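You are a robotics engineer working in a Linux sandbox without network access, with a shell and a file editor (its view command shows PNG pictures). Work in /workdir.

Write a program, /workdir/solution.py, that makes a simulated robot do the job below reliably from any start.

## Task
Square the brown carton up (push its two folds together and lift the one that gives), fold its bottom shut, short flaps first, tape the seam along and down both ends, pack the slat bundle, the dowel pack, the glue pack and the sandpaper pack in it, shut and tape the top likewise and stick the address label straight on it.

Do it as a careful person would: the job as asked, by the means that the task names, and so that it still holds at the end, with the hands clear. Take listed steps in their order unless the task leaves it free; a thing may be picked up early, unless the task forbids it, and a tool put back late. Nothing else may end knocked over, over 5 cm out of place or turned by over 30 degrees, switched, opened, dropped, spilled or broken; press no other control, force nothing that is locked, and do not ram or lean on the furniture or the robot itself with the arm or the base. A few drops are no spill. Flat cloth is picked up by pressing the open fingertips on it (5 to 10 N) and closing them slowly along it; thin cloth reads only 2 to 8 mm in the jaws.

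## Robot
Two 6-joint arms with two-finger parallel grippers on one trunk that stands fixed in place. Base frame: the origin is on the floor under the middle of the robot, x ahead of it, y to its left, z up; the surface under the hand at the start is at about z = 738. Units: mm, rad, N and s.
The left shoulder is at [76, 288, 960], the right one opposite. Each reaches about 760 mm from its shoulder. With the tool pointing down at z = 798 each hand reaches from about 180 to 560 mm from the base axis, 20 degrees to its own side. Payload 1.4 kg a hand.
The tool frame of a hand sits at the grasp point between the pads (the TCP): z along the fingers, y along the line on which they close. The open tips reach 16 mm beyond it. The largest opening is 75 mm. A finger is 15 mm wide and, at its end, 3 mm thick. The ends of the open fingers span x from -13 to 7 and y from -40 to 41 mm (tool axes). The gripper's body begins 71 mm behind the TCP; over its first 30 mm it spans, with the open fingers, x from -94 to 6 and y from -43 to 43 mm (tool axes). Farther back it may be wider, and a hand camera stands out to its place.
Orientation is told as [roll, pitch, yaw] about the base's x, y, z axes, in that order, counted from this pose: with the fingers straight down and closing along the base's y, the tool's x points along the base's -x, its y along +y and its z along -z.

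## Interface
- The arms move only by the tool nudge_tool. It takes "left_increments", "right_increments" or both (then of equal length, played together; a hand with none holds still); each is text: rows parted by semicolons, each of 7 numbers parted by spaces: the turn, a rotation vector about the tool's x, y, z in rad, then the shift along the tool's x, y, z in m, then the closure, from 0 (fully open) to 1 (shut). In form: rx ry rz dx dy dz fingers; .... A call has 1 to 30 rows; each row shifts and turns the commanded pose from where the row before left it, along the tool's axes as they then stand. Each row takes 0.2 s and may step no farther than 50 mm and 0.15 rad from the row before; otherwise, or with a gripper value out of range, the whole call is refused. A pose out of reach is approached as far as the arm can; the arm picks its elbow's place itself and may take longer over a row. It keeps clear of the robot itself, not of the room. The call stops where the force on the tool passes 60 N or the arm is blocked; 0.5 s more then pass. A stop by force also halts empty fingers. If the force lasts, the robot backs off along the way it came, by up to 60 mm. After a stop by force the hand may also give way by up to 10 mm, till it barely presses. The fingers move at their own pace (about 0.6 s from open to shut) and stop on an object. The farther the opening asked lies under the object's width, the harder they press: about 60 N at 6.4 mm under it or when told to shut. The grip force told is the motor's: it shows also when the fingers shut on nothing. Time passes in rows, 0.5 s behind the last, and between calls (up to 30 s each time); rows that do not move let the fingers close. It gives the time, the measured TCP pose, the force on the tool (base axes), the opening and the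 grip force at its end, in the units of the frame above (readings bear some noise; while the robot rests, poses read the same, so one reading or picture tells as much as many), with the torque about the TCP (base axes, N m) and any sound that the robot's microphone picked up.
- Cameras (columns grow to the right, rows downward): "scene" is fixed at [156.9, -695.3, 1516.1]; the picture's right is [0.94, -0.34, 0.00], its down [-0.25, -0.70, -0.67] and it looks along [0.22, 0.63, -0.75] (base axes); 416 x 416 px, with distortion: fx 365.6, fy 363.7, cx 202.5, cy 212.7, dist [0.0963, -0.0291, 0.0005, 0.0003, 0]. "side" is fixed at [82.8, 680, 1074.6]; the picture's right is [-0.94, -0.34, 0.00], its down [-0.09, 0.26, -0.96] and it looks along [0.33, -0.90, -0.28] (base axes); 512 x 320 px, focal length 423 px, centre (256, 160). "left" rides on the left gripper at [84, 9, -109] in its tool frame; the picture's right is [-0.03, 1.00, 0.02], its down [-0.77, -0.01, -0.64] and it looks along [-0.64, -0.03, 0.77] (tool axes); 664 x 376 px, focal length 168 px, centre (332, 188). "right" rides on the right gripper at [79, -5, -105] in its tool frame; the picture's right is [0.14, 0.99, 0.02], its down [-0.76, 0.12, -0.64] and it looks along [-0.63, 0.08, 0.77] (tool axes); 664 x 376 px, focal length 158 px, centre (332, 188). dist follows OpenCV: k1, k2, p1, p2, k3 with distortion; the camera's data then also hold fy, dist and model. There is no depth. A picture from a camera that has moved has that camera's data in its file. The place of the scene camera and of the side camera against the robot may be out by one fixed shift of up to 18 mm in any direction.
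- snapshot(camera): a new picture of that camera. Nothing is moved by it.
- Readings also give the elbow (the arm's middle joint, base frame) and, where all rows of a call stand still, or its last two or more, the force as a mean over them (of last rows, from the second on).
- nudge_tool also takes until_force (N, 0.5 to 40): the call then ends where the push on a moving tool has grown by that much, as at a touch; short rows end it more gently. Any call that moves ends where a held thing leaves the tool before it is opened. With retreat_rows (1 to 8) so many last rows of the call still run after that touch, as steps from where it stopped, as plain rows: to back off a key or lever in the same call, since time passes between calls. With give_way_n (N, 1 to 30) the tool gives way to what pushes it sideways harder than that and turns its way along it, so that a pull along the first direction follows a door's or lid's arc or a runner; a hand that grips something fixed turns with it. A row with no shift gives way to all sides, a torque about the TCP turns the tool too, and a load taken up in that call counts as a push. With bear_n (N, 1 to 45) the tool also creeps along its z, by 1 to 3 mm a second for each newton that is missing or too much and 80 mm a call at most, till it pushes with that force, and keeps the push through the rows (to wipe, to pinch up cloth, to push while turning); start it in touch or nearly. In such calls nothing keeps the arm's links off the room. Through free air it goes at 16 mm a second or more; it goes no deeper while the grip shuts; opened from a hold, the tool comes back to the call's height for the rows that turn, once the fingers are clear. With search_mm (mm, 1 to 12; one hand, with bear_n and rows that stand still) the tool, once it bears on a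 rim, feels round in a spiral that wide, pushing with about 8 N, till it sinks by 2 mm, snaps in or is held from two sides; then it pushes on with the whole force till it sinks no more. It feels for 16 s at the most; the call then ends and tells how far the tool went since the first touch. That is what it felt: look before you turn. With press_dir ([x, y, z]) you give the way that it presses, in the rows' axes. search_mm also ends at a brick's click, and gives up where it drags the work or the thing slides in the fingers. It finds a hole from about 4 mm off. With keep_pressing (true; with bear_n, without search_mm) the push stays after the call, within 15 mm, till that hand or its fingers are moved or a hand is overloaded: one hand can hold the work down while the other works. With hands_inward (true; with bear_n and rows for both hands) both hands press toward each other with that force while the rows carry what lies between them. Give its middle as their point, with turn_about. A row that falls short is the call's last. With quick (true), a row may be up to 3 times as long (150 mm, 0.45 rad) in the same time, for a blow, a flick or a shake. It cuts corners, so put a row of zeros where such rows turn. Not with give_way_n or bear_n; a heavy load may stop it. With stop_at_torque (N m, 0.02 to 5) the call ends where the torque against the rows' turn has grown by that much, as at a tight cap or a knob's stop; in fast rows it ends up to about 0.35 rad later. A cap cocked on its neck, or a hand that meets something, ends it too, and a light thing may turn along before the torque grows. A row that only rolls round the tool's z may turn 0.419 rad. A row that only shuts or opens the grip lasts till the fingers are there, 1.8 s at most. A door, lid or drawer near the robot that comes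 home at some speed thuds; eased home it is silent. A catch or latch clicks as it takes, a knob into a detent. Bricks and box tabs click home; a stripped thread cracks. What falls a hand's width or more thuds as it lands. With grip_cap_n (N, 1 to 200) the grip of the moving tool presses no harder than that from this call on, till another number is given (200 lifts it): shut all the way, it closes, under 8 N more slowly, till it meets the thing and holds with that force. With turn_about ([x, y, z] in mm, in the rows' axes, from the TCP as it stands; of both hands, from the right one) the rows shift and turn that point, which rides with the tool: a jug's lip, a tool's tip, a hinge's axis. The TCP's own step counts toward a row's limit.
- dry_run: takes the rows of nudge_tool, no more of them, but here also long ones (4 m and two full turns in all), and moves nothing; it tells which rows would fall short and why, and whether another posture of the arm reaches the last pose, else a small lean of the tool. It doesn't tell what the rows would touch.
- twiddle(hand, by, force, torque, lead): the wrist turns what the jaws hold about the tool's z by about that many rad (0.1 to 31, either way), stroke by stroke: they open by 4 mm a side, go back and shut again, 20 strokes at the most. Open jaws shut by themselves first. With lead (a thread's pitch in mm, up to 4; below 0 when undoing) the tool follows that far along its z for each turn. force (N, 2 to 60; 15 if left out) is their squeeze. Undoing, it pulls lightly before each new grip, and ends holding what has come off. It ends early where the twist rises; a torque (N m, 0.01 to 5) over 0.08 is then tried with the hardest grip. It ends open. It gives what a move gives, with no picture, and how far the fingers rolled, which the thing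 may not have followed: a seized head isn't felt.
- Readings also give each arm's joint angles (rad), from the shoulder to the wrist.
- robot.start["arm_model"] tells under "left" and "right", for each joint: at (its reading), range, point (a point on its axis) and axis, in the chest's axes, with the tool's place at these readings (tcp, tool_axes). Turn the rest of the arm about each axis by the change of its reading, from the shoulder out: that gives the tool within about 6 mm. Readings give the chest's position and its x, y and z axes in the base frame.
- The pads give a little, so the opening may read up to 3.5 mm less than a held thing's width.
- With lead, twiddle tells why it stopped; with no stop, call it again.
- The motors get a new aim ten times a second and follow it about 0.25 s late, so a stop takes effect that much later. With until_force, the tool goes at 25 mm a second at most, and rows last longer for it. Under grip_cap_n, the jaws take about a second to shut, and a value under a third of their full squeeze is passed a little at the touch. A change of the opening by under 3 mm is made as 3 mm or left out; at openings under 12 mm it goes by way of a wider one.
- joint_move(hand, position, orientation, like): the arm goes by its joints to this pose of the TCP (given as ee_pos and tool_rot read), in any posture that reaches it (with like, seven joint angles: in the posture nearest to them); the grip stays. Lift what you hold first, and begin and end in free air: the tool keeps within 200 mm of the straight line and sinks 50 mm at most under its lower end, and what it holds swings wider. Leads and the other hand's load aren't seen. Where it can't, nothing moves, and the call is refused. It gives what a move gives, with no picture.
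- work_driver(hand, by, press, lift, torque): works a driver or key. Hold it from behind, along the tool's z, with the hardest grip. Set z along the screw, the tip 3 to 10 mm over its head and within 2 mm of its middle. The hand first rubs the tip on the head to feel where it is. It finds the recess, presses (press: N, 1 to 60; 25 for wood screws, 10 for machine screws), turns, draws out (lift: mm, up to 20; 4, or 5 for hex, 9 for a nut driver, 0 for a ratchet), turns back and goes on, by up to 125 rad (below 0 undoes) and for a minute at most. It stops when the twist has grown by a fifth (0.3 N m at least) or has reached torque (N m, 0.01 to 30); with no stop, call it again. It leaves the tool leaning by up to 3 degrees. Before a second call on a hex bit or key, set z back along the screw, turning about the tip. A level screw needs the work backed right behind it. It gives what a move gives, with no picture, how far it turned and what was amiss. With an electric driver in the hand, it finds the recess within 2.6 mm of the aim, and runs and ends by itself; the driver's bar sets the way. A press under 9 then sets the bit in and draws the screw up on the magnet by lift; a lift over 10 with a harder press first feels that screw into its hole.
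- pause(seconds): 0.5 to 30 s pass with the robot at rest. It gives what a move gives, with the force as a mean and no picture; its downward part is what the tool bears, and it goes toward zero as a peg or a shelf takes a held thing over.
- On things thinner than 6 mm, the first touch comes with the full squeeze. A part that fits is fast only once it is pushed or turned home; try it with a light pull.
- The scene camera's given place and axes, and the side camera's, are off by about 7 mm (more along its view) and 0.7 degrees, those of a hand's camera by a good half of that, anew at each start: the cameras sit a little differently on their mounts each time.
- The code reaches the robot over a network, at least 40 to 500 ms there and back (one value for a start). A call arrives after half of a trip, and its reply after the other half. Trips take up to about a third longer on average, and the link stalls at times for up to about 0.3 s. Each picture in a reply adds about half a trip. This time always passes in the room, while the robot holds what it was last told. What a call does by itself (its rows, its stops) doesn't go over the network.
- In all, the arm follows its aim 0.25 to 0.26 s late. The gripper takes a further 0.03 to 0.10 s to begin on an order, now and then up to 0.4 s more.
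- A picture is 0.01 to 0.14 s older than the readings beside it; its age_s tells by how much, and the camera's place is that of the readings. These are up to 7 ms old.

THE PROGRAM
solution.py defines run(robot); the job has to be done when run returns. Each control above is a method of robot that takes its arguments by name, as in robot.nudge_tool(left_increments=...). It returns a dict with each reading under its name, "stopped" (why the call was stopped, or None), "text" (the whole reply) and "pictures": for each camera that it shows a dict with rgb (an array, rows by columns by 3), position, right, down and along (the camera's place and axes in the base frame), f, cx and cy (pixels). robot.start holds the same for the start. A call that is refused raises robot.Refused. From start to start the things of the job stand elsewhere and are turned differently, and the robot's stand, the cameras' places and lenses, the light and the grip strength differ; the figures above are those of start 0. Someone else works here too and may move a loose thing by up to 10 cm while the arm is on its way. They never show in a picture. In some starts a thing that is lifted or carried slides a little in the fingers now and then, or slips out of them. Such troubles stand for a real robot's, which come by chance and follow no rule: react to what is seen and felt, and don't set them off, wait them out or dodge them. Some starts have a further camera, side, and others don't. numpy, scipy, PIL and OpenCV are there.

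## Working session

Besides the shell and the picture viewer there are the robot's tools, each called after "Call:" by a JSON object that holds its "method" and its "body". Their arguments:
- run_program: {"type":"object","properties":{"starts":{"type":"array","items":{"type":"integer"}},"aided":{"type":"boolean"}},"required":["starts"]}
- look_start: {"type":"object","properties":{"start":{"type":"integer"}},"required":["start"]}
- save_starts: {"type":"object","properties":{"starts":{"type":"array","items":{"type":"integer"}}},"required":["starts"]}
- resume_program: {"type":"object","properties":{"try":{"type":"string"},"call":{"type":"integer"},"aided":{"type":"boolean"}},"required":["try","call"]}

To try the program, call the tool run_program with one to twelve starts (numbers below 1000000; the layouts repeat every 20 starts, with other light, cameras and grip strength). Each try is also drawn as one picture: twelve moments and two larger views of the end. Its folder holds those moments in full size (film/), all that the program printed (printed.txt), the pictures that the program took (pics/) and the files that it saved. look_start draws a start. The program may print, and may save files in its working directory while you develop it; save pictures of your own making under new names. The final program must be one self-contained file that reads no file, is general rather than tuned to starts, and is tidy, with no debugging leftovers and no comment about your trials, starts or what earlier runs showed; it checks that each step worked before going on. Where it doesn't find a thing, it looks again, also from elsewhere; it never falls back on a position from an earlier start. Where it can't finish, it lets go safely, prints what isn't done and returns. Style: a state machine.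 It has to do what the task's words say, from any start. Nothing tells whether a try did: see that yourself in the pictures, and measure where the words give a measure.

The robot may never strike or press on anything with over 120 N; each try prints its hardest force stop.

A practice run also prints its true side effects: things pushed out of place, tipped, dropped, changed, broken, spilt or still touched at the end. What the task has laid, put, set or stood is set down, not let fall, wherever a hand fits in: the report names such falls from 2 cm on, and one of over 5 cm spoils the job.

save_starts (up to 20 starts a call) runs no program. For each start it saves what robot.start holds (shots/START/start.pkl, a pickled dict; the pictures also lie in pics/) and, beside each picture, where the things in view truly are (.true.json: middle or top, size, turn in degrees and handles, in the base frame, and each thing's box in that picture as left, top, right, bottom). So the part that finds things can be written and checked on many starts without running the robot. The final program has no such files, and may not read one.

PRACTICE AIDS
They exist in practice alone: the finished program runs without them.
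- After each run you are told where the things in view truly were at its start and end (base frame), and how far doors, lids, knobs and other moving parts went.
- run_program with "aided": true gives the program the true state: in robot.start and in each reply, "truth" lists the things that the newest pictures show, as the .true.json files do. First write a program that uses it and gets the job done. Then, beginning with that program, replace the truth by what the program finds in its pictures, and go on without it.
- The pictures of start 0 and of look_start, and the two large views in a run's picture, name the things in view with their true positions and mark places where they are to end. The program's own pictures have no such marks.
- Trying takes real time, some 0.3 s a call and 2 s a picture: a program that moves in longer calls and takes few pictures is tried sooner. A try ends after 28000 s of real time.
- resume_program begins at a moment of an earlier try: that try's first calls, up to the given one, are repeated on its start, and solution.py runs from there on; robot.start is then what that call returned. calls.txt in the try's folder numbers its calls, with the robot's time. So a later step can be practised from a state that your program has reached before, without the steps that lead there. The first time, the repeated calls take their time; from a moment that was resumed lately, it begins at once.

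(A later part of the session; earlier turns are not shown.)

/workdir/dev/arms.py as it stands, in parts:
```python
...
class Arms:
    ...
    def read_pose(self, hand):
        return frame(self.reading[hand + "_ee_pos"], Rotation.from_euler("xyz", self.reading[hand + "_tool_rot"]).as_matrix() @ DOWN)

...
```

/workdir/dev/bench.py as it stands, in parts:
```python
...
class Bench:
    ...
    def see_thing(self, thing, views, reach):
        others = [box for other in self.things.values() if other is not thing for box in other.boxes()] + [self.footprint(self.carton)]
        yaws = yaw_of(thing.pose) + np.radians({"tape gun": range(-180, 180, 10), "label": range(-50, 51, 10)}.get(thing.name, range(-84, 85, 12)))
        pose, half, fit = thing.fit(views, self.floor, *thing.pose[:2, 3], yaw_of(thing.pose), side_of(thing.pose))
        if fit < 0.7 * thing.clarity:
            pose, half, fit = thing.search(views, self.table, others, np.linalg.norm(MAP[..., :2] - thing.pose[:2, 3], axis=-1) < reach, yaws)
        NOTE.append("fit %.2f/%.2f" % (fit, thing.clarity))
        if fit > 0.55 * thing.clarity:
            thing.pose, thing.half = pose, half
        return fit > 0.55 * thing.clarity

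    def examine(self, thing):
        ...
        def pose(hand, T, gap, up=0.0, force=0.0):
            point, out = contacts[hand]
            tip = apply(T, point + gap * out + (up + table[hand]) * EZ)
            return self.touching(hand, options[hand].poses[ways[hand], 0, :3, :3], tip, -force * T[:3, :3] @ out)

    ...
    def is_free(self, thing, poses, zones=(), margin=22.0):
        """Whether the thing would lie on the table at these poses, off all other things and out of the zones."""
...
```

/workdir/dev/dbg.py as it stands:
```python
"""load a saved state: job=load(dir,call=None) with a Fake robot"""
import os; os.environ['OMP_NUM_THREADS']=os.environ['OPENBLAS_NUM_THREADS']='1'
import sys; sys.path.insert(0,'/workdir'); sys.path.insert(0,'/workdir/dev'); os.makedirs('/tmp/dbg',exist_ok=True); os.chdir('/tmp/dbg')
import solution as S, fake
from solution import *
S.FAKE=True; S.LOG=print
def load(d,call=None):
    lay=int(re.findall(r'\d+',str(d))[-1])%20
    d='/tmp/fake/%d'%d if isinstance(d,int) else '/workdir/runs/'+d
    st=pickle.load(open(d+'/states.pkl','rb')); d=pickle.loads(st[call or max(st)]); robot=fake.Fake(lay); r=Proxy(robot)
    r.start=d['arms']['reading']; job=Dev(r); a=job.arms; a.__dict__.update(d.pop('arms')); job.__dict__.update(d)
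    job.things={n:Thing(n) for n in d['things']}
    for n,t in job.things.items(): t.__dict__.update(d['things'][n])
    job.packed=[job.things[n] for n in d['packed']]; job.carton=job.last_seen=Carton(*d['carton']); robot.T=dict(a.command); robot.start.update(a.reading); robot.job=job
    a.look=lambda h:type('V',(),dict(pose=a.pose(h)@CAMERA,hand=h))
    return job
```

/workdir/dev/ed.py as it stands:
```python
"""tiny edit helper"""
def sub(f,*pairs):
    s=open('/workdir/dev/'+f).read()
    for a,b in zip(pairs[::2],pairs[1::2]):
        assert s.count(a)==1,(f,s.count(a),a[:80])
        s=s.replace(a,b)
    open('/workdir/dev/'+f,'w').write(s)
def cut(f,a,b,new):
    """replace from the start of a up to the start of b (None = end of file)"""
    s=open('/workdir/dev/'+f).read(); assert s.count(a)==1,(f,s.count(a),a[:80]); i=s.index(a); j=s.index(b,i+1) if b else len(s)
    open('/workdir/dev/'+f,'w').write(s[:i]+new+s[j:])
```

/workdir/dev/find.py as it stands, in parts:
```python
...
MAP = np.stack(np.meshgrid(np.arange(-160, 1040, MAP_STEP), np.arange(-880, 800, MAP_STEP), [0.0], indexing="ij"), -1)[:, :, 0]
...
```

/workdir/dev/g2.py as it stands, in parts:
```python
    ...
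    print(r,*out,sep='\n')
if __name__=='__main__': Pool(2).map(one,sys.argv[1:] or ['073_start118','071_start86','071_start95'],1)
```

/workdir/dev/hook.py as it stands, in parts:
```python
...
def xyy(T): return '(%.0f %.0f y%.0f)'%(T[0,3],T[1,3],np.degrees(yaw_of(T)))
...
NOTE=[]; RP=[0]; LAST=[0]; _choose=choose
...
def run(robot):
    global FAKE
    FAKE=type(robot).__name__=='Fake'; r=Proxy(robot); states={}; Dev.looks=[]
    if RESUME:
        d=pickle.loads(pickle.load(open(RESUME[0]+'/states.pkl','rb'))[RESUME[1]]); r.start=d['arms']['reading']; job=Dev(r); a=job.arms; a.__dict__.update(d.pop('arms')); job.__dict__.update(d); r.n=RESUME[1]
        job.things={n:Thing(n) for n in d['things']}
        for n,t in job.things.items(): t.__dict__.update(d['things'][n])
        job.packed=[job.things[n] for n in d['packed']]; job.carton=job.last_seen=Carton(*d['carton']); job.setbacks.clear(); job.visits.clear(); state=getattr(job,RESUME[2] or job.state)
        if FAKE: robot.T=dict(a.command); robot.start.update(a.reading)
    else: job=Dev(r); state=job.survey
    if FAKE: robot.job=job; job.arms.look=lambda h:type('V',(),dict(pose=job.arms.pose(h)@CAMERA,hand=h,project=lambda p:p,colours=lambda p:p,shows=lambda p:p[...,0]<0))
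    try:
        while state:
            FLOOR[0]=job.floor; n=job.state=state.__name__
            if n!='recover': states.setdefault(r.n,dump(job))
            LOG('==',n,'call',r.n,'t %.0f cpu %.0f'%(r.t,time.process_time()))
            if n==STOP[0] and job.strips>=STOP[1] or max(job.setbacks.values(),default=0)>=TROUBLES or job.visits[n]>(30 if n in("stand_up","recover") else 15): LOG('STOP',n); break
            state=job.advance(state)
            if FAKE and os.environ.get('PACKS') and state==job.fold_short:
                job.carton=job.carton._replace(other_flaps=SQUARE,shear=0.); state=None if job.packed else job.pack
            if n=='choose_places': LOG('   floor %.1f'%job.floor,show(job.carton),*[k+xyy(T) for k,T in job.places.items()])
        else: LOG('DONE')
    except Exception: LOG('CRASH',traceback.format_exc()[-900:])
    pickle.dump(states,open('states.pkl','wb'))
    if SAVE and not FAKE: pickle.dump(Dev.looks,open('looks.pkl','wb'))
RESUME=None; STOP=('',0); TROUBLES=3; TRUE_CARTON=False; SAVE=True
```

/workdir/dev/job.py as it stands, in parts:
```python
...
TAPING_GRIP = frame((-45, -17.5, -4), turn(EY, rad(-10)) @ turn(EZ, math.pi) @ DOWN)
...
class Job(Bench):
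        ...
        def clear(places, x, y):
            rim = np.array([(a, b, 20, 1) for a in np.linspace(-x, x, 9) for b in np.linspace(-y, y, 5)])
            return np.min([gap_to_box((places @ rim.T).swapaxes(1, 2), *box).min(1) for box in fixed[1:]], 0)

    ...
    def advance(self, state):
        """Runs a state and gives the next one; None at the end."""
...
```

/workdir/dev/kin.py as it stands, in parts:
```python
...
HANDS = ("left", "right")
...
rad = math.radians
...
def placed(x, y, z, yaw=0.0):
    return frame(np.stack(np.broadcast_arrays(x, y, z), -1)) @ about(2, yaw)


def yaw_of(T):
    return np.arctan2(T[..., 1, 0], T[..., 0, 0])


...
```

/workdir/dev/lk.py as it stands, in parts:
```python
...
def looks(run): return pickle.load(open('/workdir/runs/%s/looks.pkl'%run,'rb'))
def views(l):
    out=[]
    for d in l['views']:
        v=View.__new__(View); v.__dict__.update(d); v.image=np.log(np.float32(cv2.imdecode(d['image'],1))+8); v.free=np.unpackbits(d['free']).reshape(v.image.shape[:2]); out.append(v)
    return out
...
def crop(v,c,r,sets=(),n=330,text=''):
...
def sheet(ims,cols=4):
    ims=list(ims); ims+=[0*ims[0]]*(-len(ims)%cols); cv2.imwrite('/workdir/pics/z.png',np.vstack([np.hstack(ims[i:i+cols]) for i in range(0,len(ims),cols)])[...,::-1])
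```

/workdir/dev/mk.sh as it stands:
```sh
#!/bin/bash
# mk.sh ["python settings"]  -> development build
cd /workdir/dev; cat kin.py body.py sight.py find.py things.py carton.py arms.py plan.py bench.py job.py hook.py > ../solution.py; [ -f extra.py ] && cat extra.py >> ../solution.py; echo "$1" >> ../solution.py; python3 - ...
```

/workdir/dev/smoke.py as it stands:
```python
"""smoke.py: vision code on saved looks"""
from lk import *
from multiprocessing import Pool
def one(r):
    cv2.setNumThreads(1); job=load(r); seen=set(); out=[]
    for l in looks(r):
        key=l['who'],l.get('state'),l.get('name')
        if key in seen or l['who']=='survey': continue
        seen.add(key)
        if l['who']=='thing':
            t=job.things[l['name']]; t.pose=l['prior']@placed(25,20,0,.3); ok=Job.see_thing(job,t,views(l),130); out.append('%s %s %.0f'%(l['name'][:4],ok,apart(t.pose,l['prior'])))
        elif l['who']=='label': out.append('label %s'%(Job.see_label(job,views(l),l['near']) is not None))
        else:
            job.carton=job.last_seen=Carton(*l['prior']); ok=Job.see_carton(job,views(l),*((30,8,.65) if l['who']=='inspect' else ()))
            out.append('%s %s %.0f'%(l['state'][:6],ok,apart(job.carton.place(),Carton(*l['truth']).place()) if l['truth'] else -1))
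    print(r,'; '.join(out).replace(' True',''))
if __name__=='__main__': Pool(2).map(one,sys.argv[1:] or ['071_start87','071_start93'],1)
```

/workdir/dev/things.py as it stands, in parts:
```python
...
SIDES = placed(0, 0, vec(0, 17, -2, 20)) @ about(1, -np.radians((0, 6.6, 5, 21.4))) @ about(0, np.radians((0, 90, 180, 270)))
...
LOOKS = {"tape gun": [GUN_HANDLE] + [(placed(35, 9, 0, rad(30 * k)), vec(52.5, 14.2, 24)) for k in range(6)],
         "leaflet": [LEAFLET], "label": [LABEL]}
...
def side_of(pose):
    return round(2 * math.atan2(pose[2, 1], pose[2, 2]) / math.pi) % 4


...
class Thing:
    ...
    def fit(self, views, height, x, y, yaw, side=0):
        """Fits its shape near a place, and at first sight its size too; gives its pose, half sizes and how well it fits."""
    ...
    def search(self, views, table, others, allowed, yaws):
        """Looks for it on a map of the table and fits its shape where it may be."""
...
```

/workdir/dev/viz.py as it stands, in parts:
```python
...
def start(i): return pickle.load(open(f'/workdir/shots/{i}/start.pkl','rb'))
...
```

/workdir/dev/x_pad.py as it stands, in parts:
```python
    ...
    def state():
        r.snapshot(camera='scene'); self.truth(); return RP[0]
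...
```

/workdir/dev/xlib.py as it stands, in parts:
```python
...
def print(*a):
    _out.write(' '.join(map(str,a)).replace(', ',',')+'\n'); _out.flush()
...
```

```bash
cd /workdir/dev && cat lk.py lv.py | cut -c1-260; cat gun.py | head -20 | cut -c1-200
```

```text
"""looks loader: L=looks('051_start0'); views(l); crop(); sheet()"""
from dbg import *
import glob
def looks(run): return pickle.load(open('/workdir/runs/%s/looks.pkl'%run,'rb'))
def views(l):
    out=[]
    for d in l['views']:
        v=View.__new__(View); v.__dict__.update(d); v.image=np.log(np.float32(cv2.imdecode(d['image'],1))+8); v.free=np.unpackbits(d['free']).reshape(v.image.shape[:2]); out.append(v)
    return out
def stack(boxes): return np.array([b[0] for b in boxes]),np.array([b[1] for b in boxes])
def crop(v,c,r,sets=(),n=330,text=''):
    c=np.asarray(c,float); eye=v.pose[:3,3]; R=aim(c-eye,EZ); g=np.linspace(-r,r,n); X,Y=np.meshgrid(g,g); px=v.project(c+X[...,None]*R[:,1]-Y[...,None]*R[:,0])
    im=np.ascontiguousarray(np.uint8(255*(np.clip(np.exp(v.colours(px))-8,0,255)/255*(.5+.5*v.shows(px))[...,None])**.8))
    for boxes,col in sets:
        poses,halves=stack(boxes)
        b,_,u=edge_points(halves,r/20); P=np.einsum('nab,nb->na',poses[b,:3,:3],halves[b]*u)+poses[b,:3,3]; P=P[first_hit(eye,P-eye,poses,halves)>.998]
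        d=(P-eye)@R; d=d[d[:,2]>1]; d=d[:,:2]/d[:,2:]*np.linalg.norm(c-eye)/r*(n-1)/2
        for a,bb in d[np.abs(d).max(1)<n/2-1]: im[int(n/2-a),int(n/2+bb)]=col
    cv2.putText(im,text,(3,14),0,.45,(255,255,0),1); return im
def raw(v,w=500): return cv2.resize(np.uint8((np.exp(v.image)-7.9)*(.6+.4*v.free[...,None])),(w,w*376//664),interpolation=cv2.INTER_AREA)
def sheet(ims,cols=4):
    ims=list(ims); ims+=[0*ims[0]]*(-len(ims)%cols); cv2.imwrite('/workdir/pics/z.png',np.vstack([np.hstack(ims[i:i+cols]) for i in range(0,len(ims),cols)])[...,::-1])
"""lv.py RUN:CALL ...  crops of the looks at these calls"""
from lk import *
ims=[]; L={}
for a in sys.argv[1:]:
    r,c=a.split(':'); L.setdefault(r,looks(r)); l=[l for l in L[r] if l['call']==int(c)][0]; t=Carton(*(l['truth'] or l['prior']))
    for v in views(l)[-2:]: im=raw(v,400); cv2.putText(im,a[9:]+v.hand[0],(3,14),0,.45,(255,255,0),1); ims.append(im)
sheet(ims,3 if len(ims)%3==0 else 2)
GT=frame([-50,-17.5,-3],turn(EY,rad(-10))@turn(EZ,math.pi)@DOWN)
GN=frame([140.5,-49.5,0],turn(EZ,rad(45)))
_gb=np.array([[-140,-17,0,18],[-110,-17,0,18],[-80,-17,0,18],[32,9,0,60],[140,-49,15,16],[140,-49,-15,16],[125,-20,15,14],[125,-20,-15,14],[100,-30,-15,20]],float)
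GUN_BALLS=np.c_[apply(inverse(GT),_gb[:,:3]),_gb[:,3]]
def gunN(C,p,tilt,F=(0,0,0)):
    T=C@frame(p,np.column_stack([EX,EZ,-EY])@turn(EZ,-rad(tilt)))@inverse(GN)@GT
    com=apply(inverse(GT),[15,-5,0]); rol=apply(inverse(GT),GN[:3,3])
    return leaning('right',T,vec(0,0,4.5)+C[:3,:3]@F,rol,np.cross(T[:3,:3]@(com-rol)/1000,[0,0,4.5]))
def gungo(x,C,W,step=10,cams=('left',),**k):
    W=W if isinstance(W,list) else [W]
    r=x.go(right=[gunN(C,*w) for w in W],step=step,quiet=True,**k); M=inverse(C)@x.pose('right')@inverse(GT)@GN
    print(np.round(W[-1][0]),*W[-1][1:],'->',M[:3,3].round(),'tilt %.0f'%np.degrees(math.atan2(M[0,1],M[2,1])),'ax',np.degrees(M[[0,2],2]).round(),'F',C[:3,:3].T@r['right_force'],'L',C[:3,:3].T@r['lef
```

```bash
cd /workdir/dev && cat > g3.py <<'E'
from lk import *
ims=[]
for r,cs in (('073_start118',(469,497,525)),('071_start95',(861,896))):
    job=load(r); gun=job.things['tape gun']
    for l in looks(r):
        if l['call'] in cs and l.get('name'):
            t=l['truth']; V=views(l); pose,_,f=gun.fit(V,job.floor,*t['centre'][:2],rad(t['yaw']),2); print(l['call'],'%.2f'%f,pose[:3,3]-t['centre'],t['tilt'],['%.2f'%gun.fit([v],job.floor,*t['centre'][:2],rad(t['yaw']),2)[2] for v in V])
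            for v in V[-2:]: ims.append(crop(v,t['centre'],190,[([(pose@p,h) for p,h in LOOKS['tape gun']],(0,255,0))],300,str(l['call'])))
sheet(ims,5)
E
python3 g3.py
```

```text
469 0.44 [-2 -3 0] 176 ['0.40', '0.57']
497 0.29 [-1 0 0] 175 ['0.46', '0.11']
525 0.41 [-4 1 0] 176 ['0.58', '0.16']
861 0.55 [-2 -2 1] 176 ['0.63', '0.71', '0.24', '0.47']
896 0.54 [-3 -3 1] 176 ['0.45', '0.44']
```

View /workdir/pics/z.png

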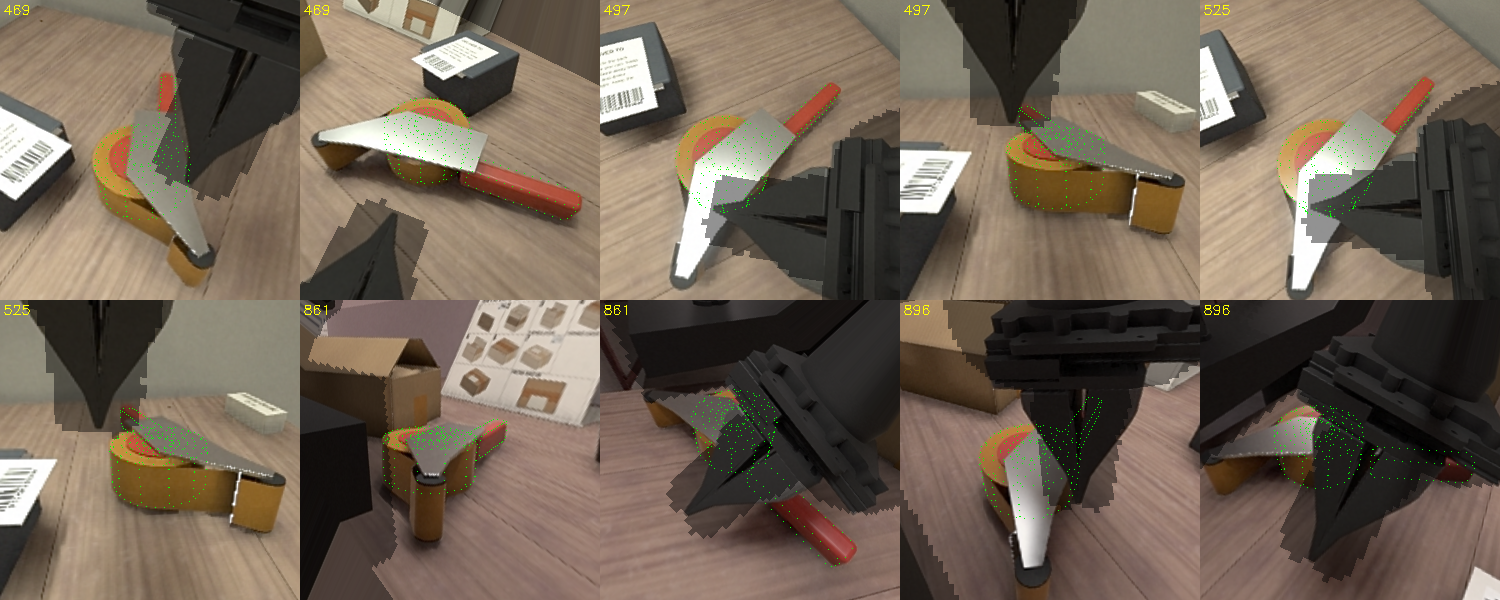

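```bash
cd /workdir/dev && python3 - <<'E'
from ed import *
sub('bench.py','''        pose, half, fit = thing.fit(views, self.floor, *thing.pose[:2, 3], yaw_of(thing.pose), side_of(thing.pose))
        if fit < 0.7 * thing.clarity:
            pose, half, fit = thing.search(views, self.table, others, np.linalg.norm(MAP[..., :2] - thing.pose[:2, 3], axis=-1) < reach, yaws)
        NOTE.append("fit %.2f/%.2f" % (fit, thing.clarity))
        if fit > 0.55 * thing.clarity:
            thing.pose, thing.half = pose, half
        return fit > 0.55 * thing.clarity
''','''        found = [thing.fit(views, self.floor, *thing.pose[:2, 3], yaw_of(thing.pose), side_of(thing.pose))]
        if found[0][2] < 0.7 * thing.clarity:
            found.append(thing.search(views, self.table, others, np.linalg.norm(MAP[..., :2] - thing.pose[:2, 3], axis=-1) < reach, yaws))
        pose, half, fit = max(found, key=lambda f: f[2])
        NOTE.append("fit %.2f/%.2f" % (fit, thing.clarity))
        if pose is None or fit < thing.clarity * (0.35 if side_of(pose) == 2 else 0.55):
            return False
        thing.pose, thing.half = pose, half
        return True
''')
E
cat > g4.py <<'E'
"""fake test of righting the gun: g4.py RUN:CALL n"""
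from dbg import *
from multiprocessing import Pool
def one(a):
    r,k=a; r,c=r.split(':'); job=load(r,int(c)); gun=job.things['tape gun']; gun.home=gun.pose; rng=np.random.default_rng(k); out=[]; S.LOG=lambda *a:out.append(' '.join(map(str,a))); S.print=lambda *a:None
    lean=S.leaning; S.leaning=lambda h,T,*a,**k:T
    side=(2,2,3,1)[k%4]
    while True:
        p=placed(rng.uniform(250,520),rng.uniform(-560,-200),gun.pose[2,3],rng.uniform(-3.1,3.1))@SIDES[side]
        if job.is_free(gun,p,margin=3): break
    gun.pose=p; state=job.ready_gun; job.visits.clear(); job.setbacks.clear(); t=time.process_time(); seq=[]
    try:
        while state==job.ready_gun and len(seq)<6: state=job.advance(state); seq.append('%d%s'%(side_of(gun.pose),xyy(gun.pose)))
    except Exception: out.append('CRASH '+traceback.format_exc()[-400:])
    print(k,side,xyy(p),'>',*seq[:-1],state.__name__,'%.0fs'%(time.process_time()-t),[re.sub(r'.*gun( over)? (\d+).*',r'\2',o) for o in out if 'plan' in o],*[o[:400] for o in out if 'TROUBLE' in o or 'CRASH' in o],'lim%d'%sum('!!' in o for o in out),flush=True)
if __name__=='__main__': Pool(2,maxtasksperchild=1).map(one,[(sys.argv[1],k) for k in eval(sys.argv[2])],1)
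E
./mk.sh ""; grep -E '^== (tape|ready)' ../runs/073_start118/out.txt ../runs/071_start86/out.txt | head -8; timeout 550 python3 g4.py 073_start118:$(grep -m1 '^== tape' ../runs/073_start118/out.txt | awk '{print $4}') 'range(16)'
```

```text
../runs/073_start118/out.txt:== ready_gun call 403 t 740 cpu 101
../runs/073_start118/out.txt:== ready_gun call 418 t 768 cpu 102
../runs/073_start118/out.txt:== tape call 422 t 773 cpu 102
../runs/071_start86/out.txt:== ready_gun call 418 t 844 cpu 130
../runs/071_start86/out.txt:== ready_gun call 433 t 876 cpu 131
../runs/071_start86/out.txt:== tape call 437 t 882 cpu 131
1 2 (257 -289 y14) > recover 1s ['3'] TROUBLE 2 ready_gun there is no room to move the tape gun 3 right_gun>shift_gun>plan>plan lim0
0 2 (414 -297 y15) > 0(433 -292 y-165) 0(393 -292 y-155) tape 2s ['18', '76'] lim0
2 3 (321 -453 y112) > recover 1s ['1'] TROUBLE 2 ready_gun there is no room to move the tape gun 1 right_gun>shift_gun>plan>plan lim0
3 1 (273 -475 y107) > 1(313 -475 y107) 0(251 -494 y107) tape 2s ['80', '27'] lim0
4 2 (272 -341 y-44) > 2(272 -381 y-74) 0(313 -525 y106) tape 2s ['54', '26'] lim0
6 3 (395 -436 y-47) > 3(475 -476 y-47) 0(428 -521 y-47) 0(428 -521 y-97) tape 2s ['52', '27', '78'] lim0
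5 2 (327 -541 y-41) > 2(327 -541 y-71) 0(334 -560 y109) 0(294 -520 y109) tape 3s ['69', '26', '73'] lim0
7 1 (311 -452 y133) > 1(351 -452 y133) 0(303 -496 y133) tape 1s ['82', '27'] lim0
9 2 (482 -229 y-168) > recover 1s ['TROUBLE 3 ready_gun there is no room to move the tape gun -77 right_gun>shift_gun>plan>plan'] TROUBLE 3 ready_gun there is no room to move the tape gun -77 right_gun>shift_gun>plan>plan lim0
10 3 (508 -485 y117) > recover 1s ['TROUBLE 2 ready_gun there is no room to move the tape gun -43 right_gun>shift_gun>plan>plan'] TROUBLE 2 ready_gun there is no room to move the tape gun -43 right_gun>shift_gun>plan>plan lim0
8 2 (368 -426 y-140) > 2(328 -426 y-140) 0(313 -439 y40) tape 2s ['61', '26'] lim0
11 1 (285 -380 y36) > 1(405 -340 y66) 0(345 -314 y66) tape 1s ['40', '24'] lim0
12 2 (298 -434 y-96) > 2(298 -394 y-126) 0(287 -410 y54) tape 2s ['78', '26'] lim0
13 2 (416 -559 y146) > recover 2s ['TROUBLE 3 ready_gun there is no room to move the tape gun -84 right_gun>shift_gun>plan>plan'] TROUBLE 3 ready_gun there is no room to move the tape gun -84 right_gun>shift_gun>plan>plan lim0
14 3 (474 -430 y72) > 3(474 -430 y-78) 0(411 -444 y-78) tape 2s ['52', '27'] lim2
15 1 (262 -354 y-126) > 1(342 -234 y-156) 0(369 -293 y-156) tape 2s ['73', '27'] lim0
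```

```bash
cd /workdir/dev && python3 - <<'E'
from ed import *
sub('hook.py','''        if FAKE: robot.T=dict(a.command); robot.start.update(a.reading)
''','''        if FAKE: robot.T=dict(a.command); robot.start.update(a.reading)
        gun=job.things['tape gun']
        if gun.home is None: gun.home=d.get('gun_home')
        if RESUME[3:]:
            r.n=RESUME[3]; a.reading=robot.start; a.command['right']=a.read_pose('right'); a.rests['right']=1; a.opening={'right':0,'left':75.}
            if np.linalg.norm((a.command['left']-a.read_pose('left'))[:3,3])>15: a.command['left']=a.read_pose('left'); a.rests['left']=1
            a.aimed={h:a.pose(h) for h in HANDS}; job.held={'right':(gun,TAPING_GRIP)}; job.interrupted=job.tape; state=job.recover
''')
E
grep -n -A6 'TROUBLE' ../runs/073_start118/out.txt | sed -n 8,20p | cut -c1-200; ./mk.sh "RESUME=('/workdir/runs/073_start118',422,None,455); STOP=('tape',0); TROUBLES=3"; python3 smoke.py
```

```text
33-   113 inspect C(364 5 y-92 p90 s87|0 -0 -1 -0) q0.72
34-   119 see dowel 2 True (575 219 y19) d10 err [-3 2 -1] fit 0.77/0.90
35-== clear_space call 119 t 222 cpu 62
36-   119 plan move the dowel pack 62 l az19 tilt15 cam[-9 -3 -3]
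--
167:TROUBLE 455 tape the move ended early: stopped in row 24 (right hand): the held thing left the tool; the commanded pose is now the measured one 18 go>travel>move>play>play
168-     peek 456 axis 0 C(378 -20 y-63 p0 s2|97 90 93 90)  [344 46 260] [445 -459 245]
169-== recover call 456 t 842 cpu 104
170-   463 inspect C(379 -20 y-63 p0 s2|90 90 90 90) q0.74
171-   469 see tape  2 False (427 -411 y76) d0 err [-33 76 -35] fit -0.31/0.80
172-   477 see tape  4 False (427 -411 y76) d0 err [-26 81 -34] fit -0.13/0.80
173-   483 see tape  6 False (427 -411 y76) d0 fit -0.04/0.80
174:TROUBLE 483 recover the tape gun isn't found 18 examine
071_start93 slat 93; recove 3; sand 4; glue 85; dowe 2; lay_ou 2; lay_ou 2; square 3; square 3; stand_ 6; stand_ False 200
   label (13 -6 y-4) q0.51 None
071_start87 slat 3; sand 4; glue 5; dowe 5; lay_ou 7; lay_ou 5; square 1; square 3; stand_ 2; stand_ 4; fold_s 3; fold_s 3; fold_l 3; fold_l 1; tape 3; tape 6; check_ 4; turn_r 2; turn_r 3; tip_ov 2; tip_ov 2; pack 3; pack 2; labe 3; lay_la 2; label; check_ 2
```

Call:
{"method": "resume_program", "body": {"try": "073_start118", "call": 455, "aided": true}}

```text
start 118: the program ran to its end; ended at 1024 s after 95 calls; force stops 0; side effects: none; picture: runs/074_start118/film.png
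truly, at the start (base frame, mm): brown carton middle [313.0, -82.0, 738.0], turned -69.0 degrees; slat bundle middle [371.0, 151.0, 747.0], turned -11.0 degrees; brown carton inside top [271.0, -98.0, 824.0], turned -69.0 degrees; dowel pack middle [588.0, 211.0, 752.0], turned 19.0 degrees; glue pack middle [579.0, -119.0, 753.0], turned 175.0 degrees; sandpaper pack middle [370.0, 251.0, 748.0], turned -121.0 degrees; address label middle [584.0, -389.0, 811.0], turned -97.0 degrees; brown carton back wall middle [375.0, -240.0, 747.0], turned to 178.0 degrees (shut 90.0, open 0.0); brown carton back top flap middle [462.0, -206.0, 747.0], turned to 0.0 degrees (shut 90.0, open 0.0); brown carton back bottom flap middle [288.0, -274.0, 747.0], turned to 0.0 degrees (shut 90.0, open 0.0); brown carton left wall middle [300.0, -49.0, 744.0], turned to 2.0 degrees (shut 90.0, open 0.0); brown carton front top flap middle [400.0, -48.0, 738.0], turned to 0.0 degrees (shut 90.0, open 0.0); brown carton front bottom flap middle [226.0, -116.0, 738.0], turned to 0.0 degrees (shut 90.0, open 0.0); brown carton left top flap middle [384.0, -16.0, 744.0], turned to 0.0 degrees (shut 90.0, open 0.0); brown carton right bottom flap middle [304.0, -305.0, 741.0], turned to -0.0 degrees (shut 90.0, open 0.0); brown carton left bottom flap middle [216.0, -82.0, 744.0], turned to 0.0 degrees (shut 90.0, open 0.0)
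truly, at the end (base frame, mm): brown carton middle [311.0, 122.0, 872.0], turned -81.0 degrees; slat bundle middle [259.0, 379.0, 747.0], turned 80.0 degrees; brown carton inside top [397.0, 135.0, 917.0], turned -81.0 degrees; dowel pack middle [567.0, 255.0, 752.0], turned 80.0 degrees; glue pack middle [223.0, -642.0, 753.0], turned 100.0 degrees; sandpaper pack middle [360.0, 440.0, 748.0], turned -100.0 degrees; address label middle [584.0, -389.0, 811.0], turned -97.0 degrees; brown carton front bottom flap middle [354.0, 129.0, 923.0], turned to 90.3 degrees (shut 90.0, open 0.0); brown carton right wall middle [416.0, 12.0, 872.0], turned to 87.7 degrees (shut 90.0, open 0.0); brown carton right bottom flap middle [411.0, 54.0, 914.0], turned to 97.1 degrees (shut 90.0, open 0.0); brown carton left bottom flap middle [384.0, 210.0, 917.0], turned to 92.9 degrees (shut 90.0, open 0.0); brown carton back bottom flap middle [441.0, 136.0, 923.0], turned to 90.4 degrees (shut 90.0, open 0.0); red tape gun middle [320.0, -78.0, 763.0], turned 128.0 degrees; brown carton right top flap middle [416.0, 13.0, 782.0], turned to 1.5 degrees (shut 90.0, open 0.0); brown carton left wall middle [379.0, 253.0, 872.0], turned to 87.7 degrees (shut 90.0, open 0.0); brown carton front top flap middle [312.0, 122.0, 778.0], turned to 0.4 degrees (shut 90.0, open 0.0)
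truly, parts that move: brown carton back wall turns from 90 (shut) to 0 (open) degrees: 178 at the start, 45 to 178 on the way, 92.3 at the end; brown carton back top flap turns from 90 (shut) to 0 (open) degrees: 0 at the start, 0 to 8.2 on the way, 0.9 at the end; brown carton back bottom flap turns from 90 (shut) to 0 (open) degrees: 0 at the start, -21.4 to 90.4 on the way, 90.4 at the end; brown carton left wall turns from 90 (shut) to 0 (open) degrees: 2 at the start, 2 to 135 on the way, 87.7 at the end; brown carton front top flap turns from 90 (shut) to 0 (open) degrees: 0 at the start, -5.6 to 3.1 on the way, 0.4 at the end; brown carton front bottom flap turns from 90 (shut) to 0 (open) degrees: 0 at the start, -7.8 to 90.4 on the way, 90.3 at the end; brown carton left top flap turns from 90 (shut) to 0 (open) degrees: 0 at the start, 0 to 4.4 on the way, 1.2 at the end; brown carton right bottom flap turns from 90 (shut) to 0 (open) degrees: -0 at the start, -1.4 to 161.2 on the way, 97.1 at the end
ready gun: the tape gun isn't in the hand
stand up: there is no room to move the carton
stand up: there is no room to move the carton
stand up: there is no room to move the carton
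```

```bash
cd /workdir/runs/074_start118 && cut -c1-190 out.txt | head -40; cat moves.txt | head -42 | cut -c1-120
```

```text
== recover call 455 t 0 cpu 1
   463 inspect C(378 -20 y-64 p0 s2|89 59 86 91) q0.59 !! true C(378 -20 y-63 p0 s2|97 90 93 90) 
   469 see tape  2 True (456 -490 y110) d457 err [-4 -3 -1] fit 0.49/0.80
== ready_gun call 469 t 860 cpu 8
   475 see tape  2 True (454 -490 y110) d3 err [-1 -0 0] fit 0.51/0.80
   475 plan turn the tape gun over 24 r az-70 tilt41 cam[-3 7 -7]
   479 see tape  1 True (450 -502 y111) d14 err [-4 -9 1] fit 0.66/0.80
     peek 487 axis 0 C(384 98 y-79 p0 s2|97 90 93 90)  [431 133 272] [333 -247 17]
== ready_gun call 491 t 912 cpu 14
   497 see tape  2 False (397 -362 y-69) d0 fit -0.17/0.80
   504 see tape  4 True (299 -121 y112) d627 err [-2 -2 0] fit 0.66/0.80
   504 plan move the tape gun 46 r az112 tilt15 cam[-4 9 3]
   508 see tape  1 True (300 -120 y111) d4 err [-1 -1 -1] fit 0.43/0.80
TROUBLE 510 ready_gun the tape gun isn't in the hand 46 right_gun>shift_gun>pick
     peek 511 axis 0 C(397 132 y-81 p0 s2|97 90 93 90)  [432 133 273] [328 -135 42]
== recover call 511 t 966 cpu 32
   519 inspect C(378 -20 y-64 p0 s2|89 59 86 91) q-0.08 !! FAILED !! true C(398 132 y-81 p0 s2|97 90 93 90) 
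   525 inspect C(397 132 y-82 p0 s2|86 91 89 91) q0.55
   531 see tape  2 True (418 -223 y-49) d497 err [98 -145 3] fit 0.46/0.80
== ready_gun call 531 t 997 cpu 44
== stand_up call 531 t 997 cpu 44
TROUBLE 531 stand_up there is no room to move the carton -0 plan>plan
     peek 532 axis 0 C(397 132 y-81 p0 s2|97 90 93 90)  [287 109 270] [245 -189 101]
== recover call 532 t 997 cpu 44
   540 inspect C(398 133 y-81 p0 s3|86 91 89 91) q0.48
== stand_up call 540 t 1013 cpu 46
TROUBLE 540 stand_up there is no room to move the carton -0 plan>plan
     peek 541 axis 0 C(397 132 y-81 p0 s2|97 90 93 90)  [273 130 318] [355 -88 255]
== recover call 541 t 1013 cpu 46
   549 inspect C(397 133 y-81 p0 s2|86 91 89 91) q0.46
== stand_up call 549 t 1022 cpu 47
TROUBLE 549 stand_up there is no room to move the carton -0 plan>plan
     peek 550 axis 0 C(397 132 y-81 p0 s2|97 90 93 90)  [273 134 319] [357 -90 255]
== recover call 550 t 1022 cpu 48
STOP recover
456 l [329 79 304] e[0 1 -5] F[-1 -0 -1] w75
457 r [410 -440 287] e[-1 0 -3] F[-0 0 0] w0
458 l [429 133 271] e[-2 1 -2] F[-1 -0 -2] w75
459 l [432 133 273] e[-0 0 0] F[-1 -0 -1] w75
461 r [275 -172 280] e[3 -2 -1] F[0 1 -0] w0
462 r [272 -169 280] e[0 0 -1] F[1 0 -0] w0
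464 r [382 -370 171] e[-3 4 -1] F[-1 1 -0] w0
465 r [384 -372 172] e[-1 1 -1] F[-0 0 0] w0
467 r [334 -553 119] e[1 0 -1] F[0 0 0] w0
468 r [334 -553 119] e[1 -0 -1] F[-0 0 -0] w0
470 r [346 -499 132] e[1 -4 1] F[0 -2 -0] w0
471 r [345 -495 132] e[-0 -0 0] F[-0 -1 -1] w0
473 r [506 -397 172] e[-1 1 -4] F[-0 0 -0] w0
474 r [506 -396 173] e[-0 2 -3] F[-0 -0 -0] w0
476 r [507 -396 175] e[0 1 -1] F[1 1 -0] w48
477 r [481 -617 58] e[-1 2 3] F[-3 2 -0] w48
478 r [482 -618 59] e[-1 1 4] F[-1 -0 0] w48
480 r [481 -631 7] e[1 1 7] F[0 -0 1] w48
481 r [481 -630 4] e[1 1 3] F[-1 -1 -0] w22
482 r [481 -630 3] e[1 1 2] F[1 -1 1] w22
483 r [457 -582 270] e[121 -333 257] F[3 -1 -1] w22
484 r [347 -290 142] e[10 -40 130] F[-1 0 -1] w22
485 r [333 -247 17] e[-3 2 4] F[1 0 0] w22
488 r [334 -248 15] e[-3 2 5] F[-1 -1 -0] w22
489 r [335 -247 11] e[-2 2 2] F[-1 0 -0] w22
490 r [336 -248 11] e[-1 2 1] F[-1 0 0] w52
491 r [336 -248 62] e[-1 2 -5] F[-0 0 -0] w52
492 r [343 -354 139] e[2 2 -4] F[-0 -0 -1] w52
493 r [344 -354 141] e[3 1 -3] F[0 0 -0] w52
495 r [427 -446 123] e[-1 1 2] F[0 -0 0] w52
496 r [428 -448 123] e[-0 0 2] F[-0 2 -1] w52
498 r [456 -378 187] e[-35 3 -23] F[1 -1 0] w52
499 r [489 -383 210] e[-2 -2 -0] F[1 -0 1] w52
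500 r [490 -382 210] e[-1 -0 -0] F[-0 1 -0] w52
502 r [267 -237 212] e[-2 0 1] F[-0 0 0] w52
503 r [267 -237 212] e[-2 0 1] F[1 -0 1] w52
505 r [267 -238 212] e[-2 0 1] F[-1 -0 -0] w48
506 r [298 -169 58] e[-1 -1 -0] F[-1 0 0] w48
507 r [301 -167 58] e[2 0 -0] F[-1 -1 0] w48
509 r [324 -131 50] e[25 36 47] F[-3 -5 21] w48
510 r [328 -135 42] e[28 32 40] F[-0 -2 16] w0
512 l [411 160 317] e[2 -1 -4] F[-0 -1 -0] w75 | r [328 -135 42] e[28 32 40] F[-0 -2 17] w0
```

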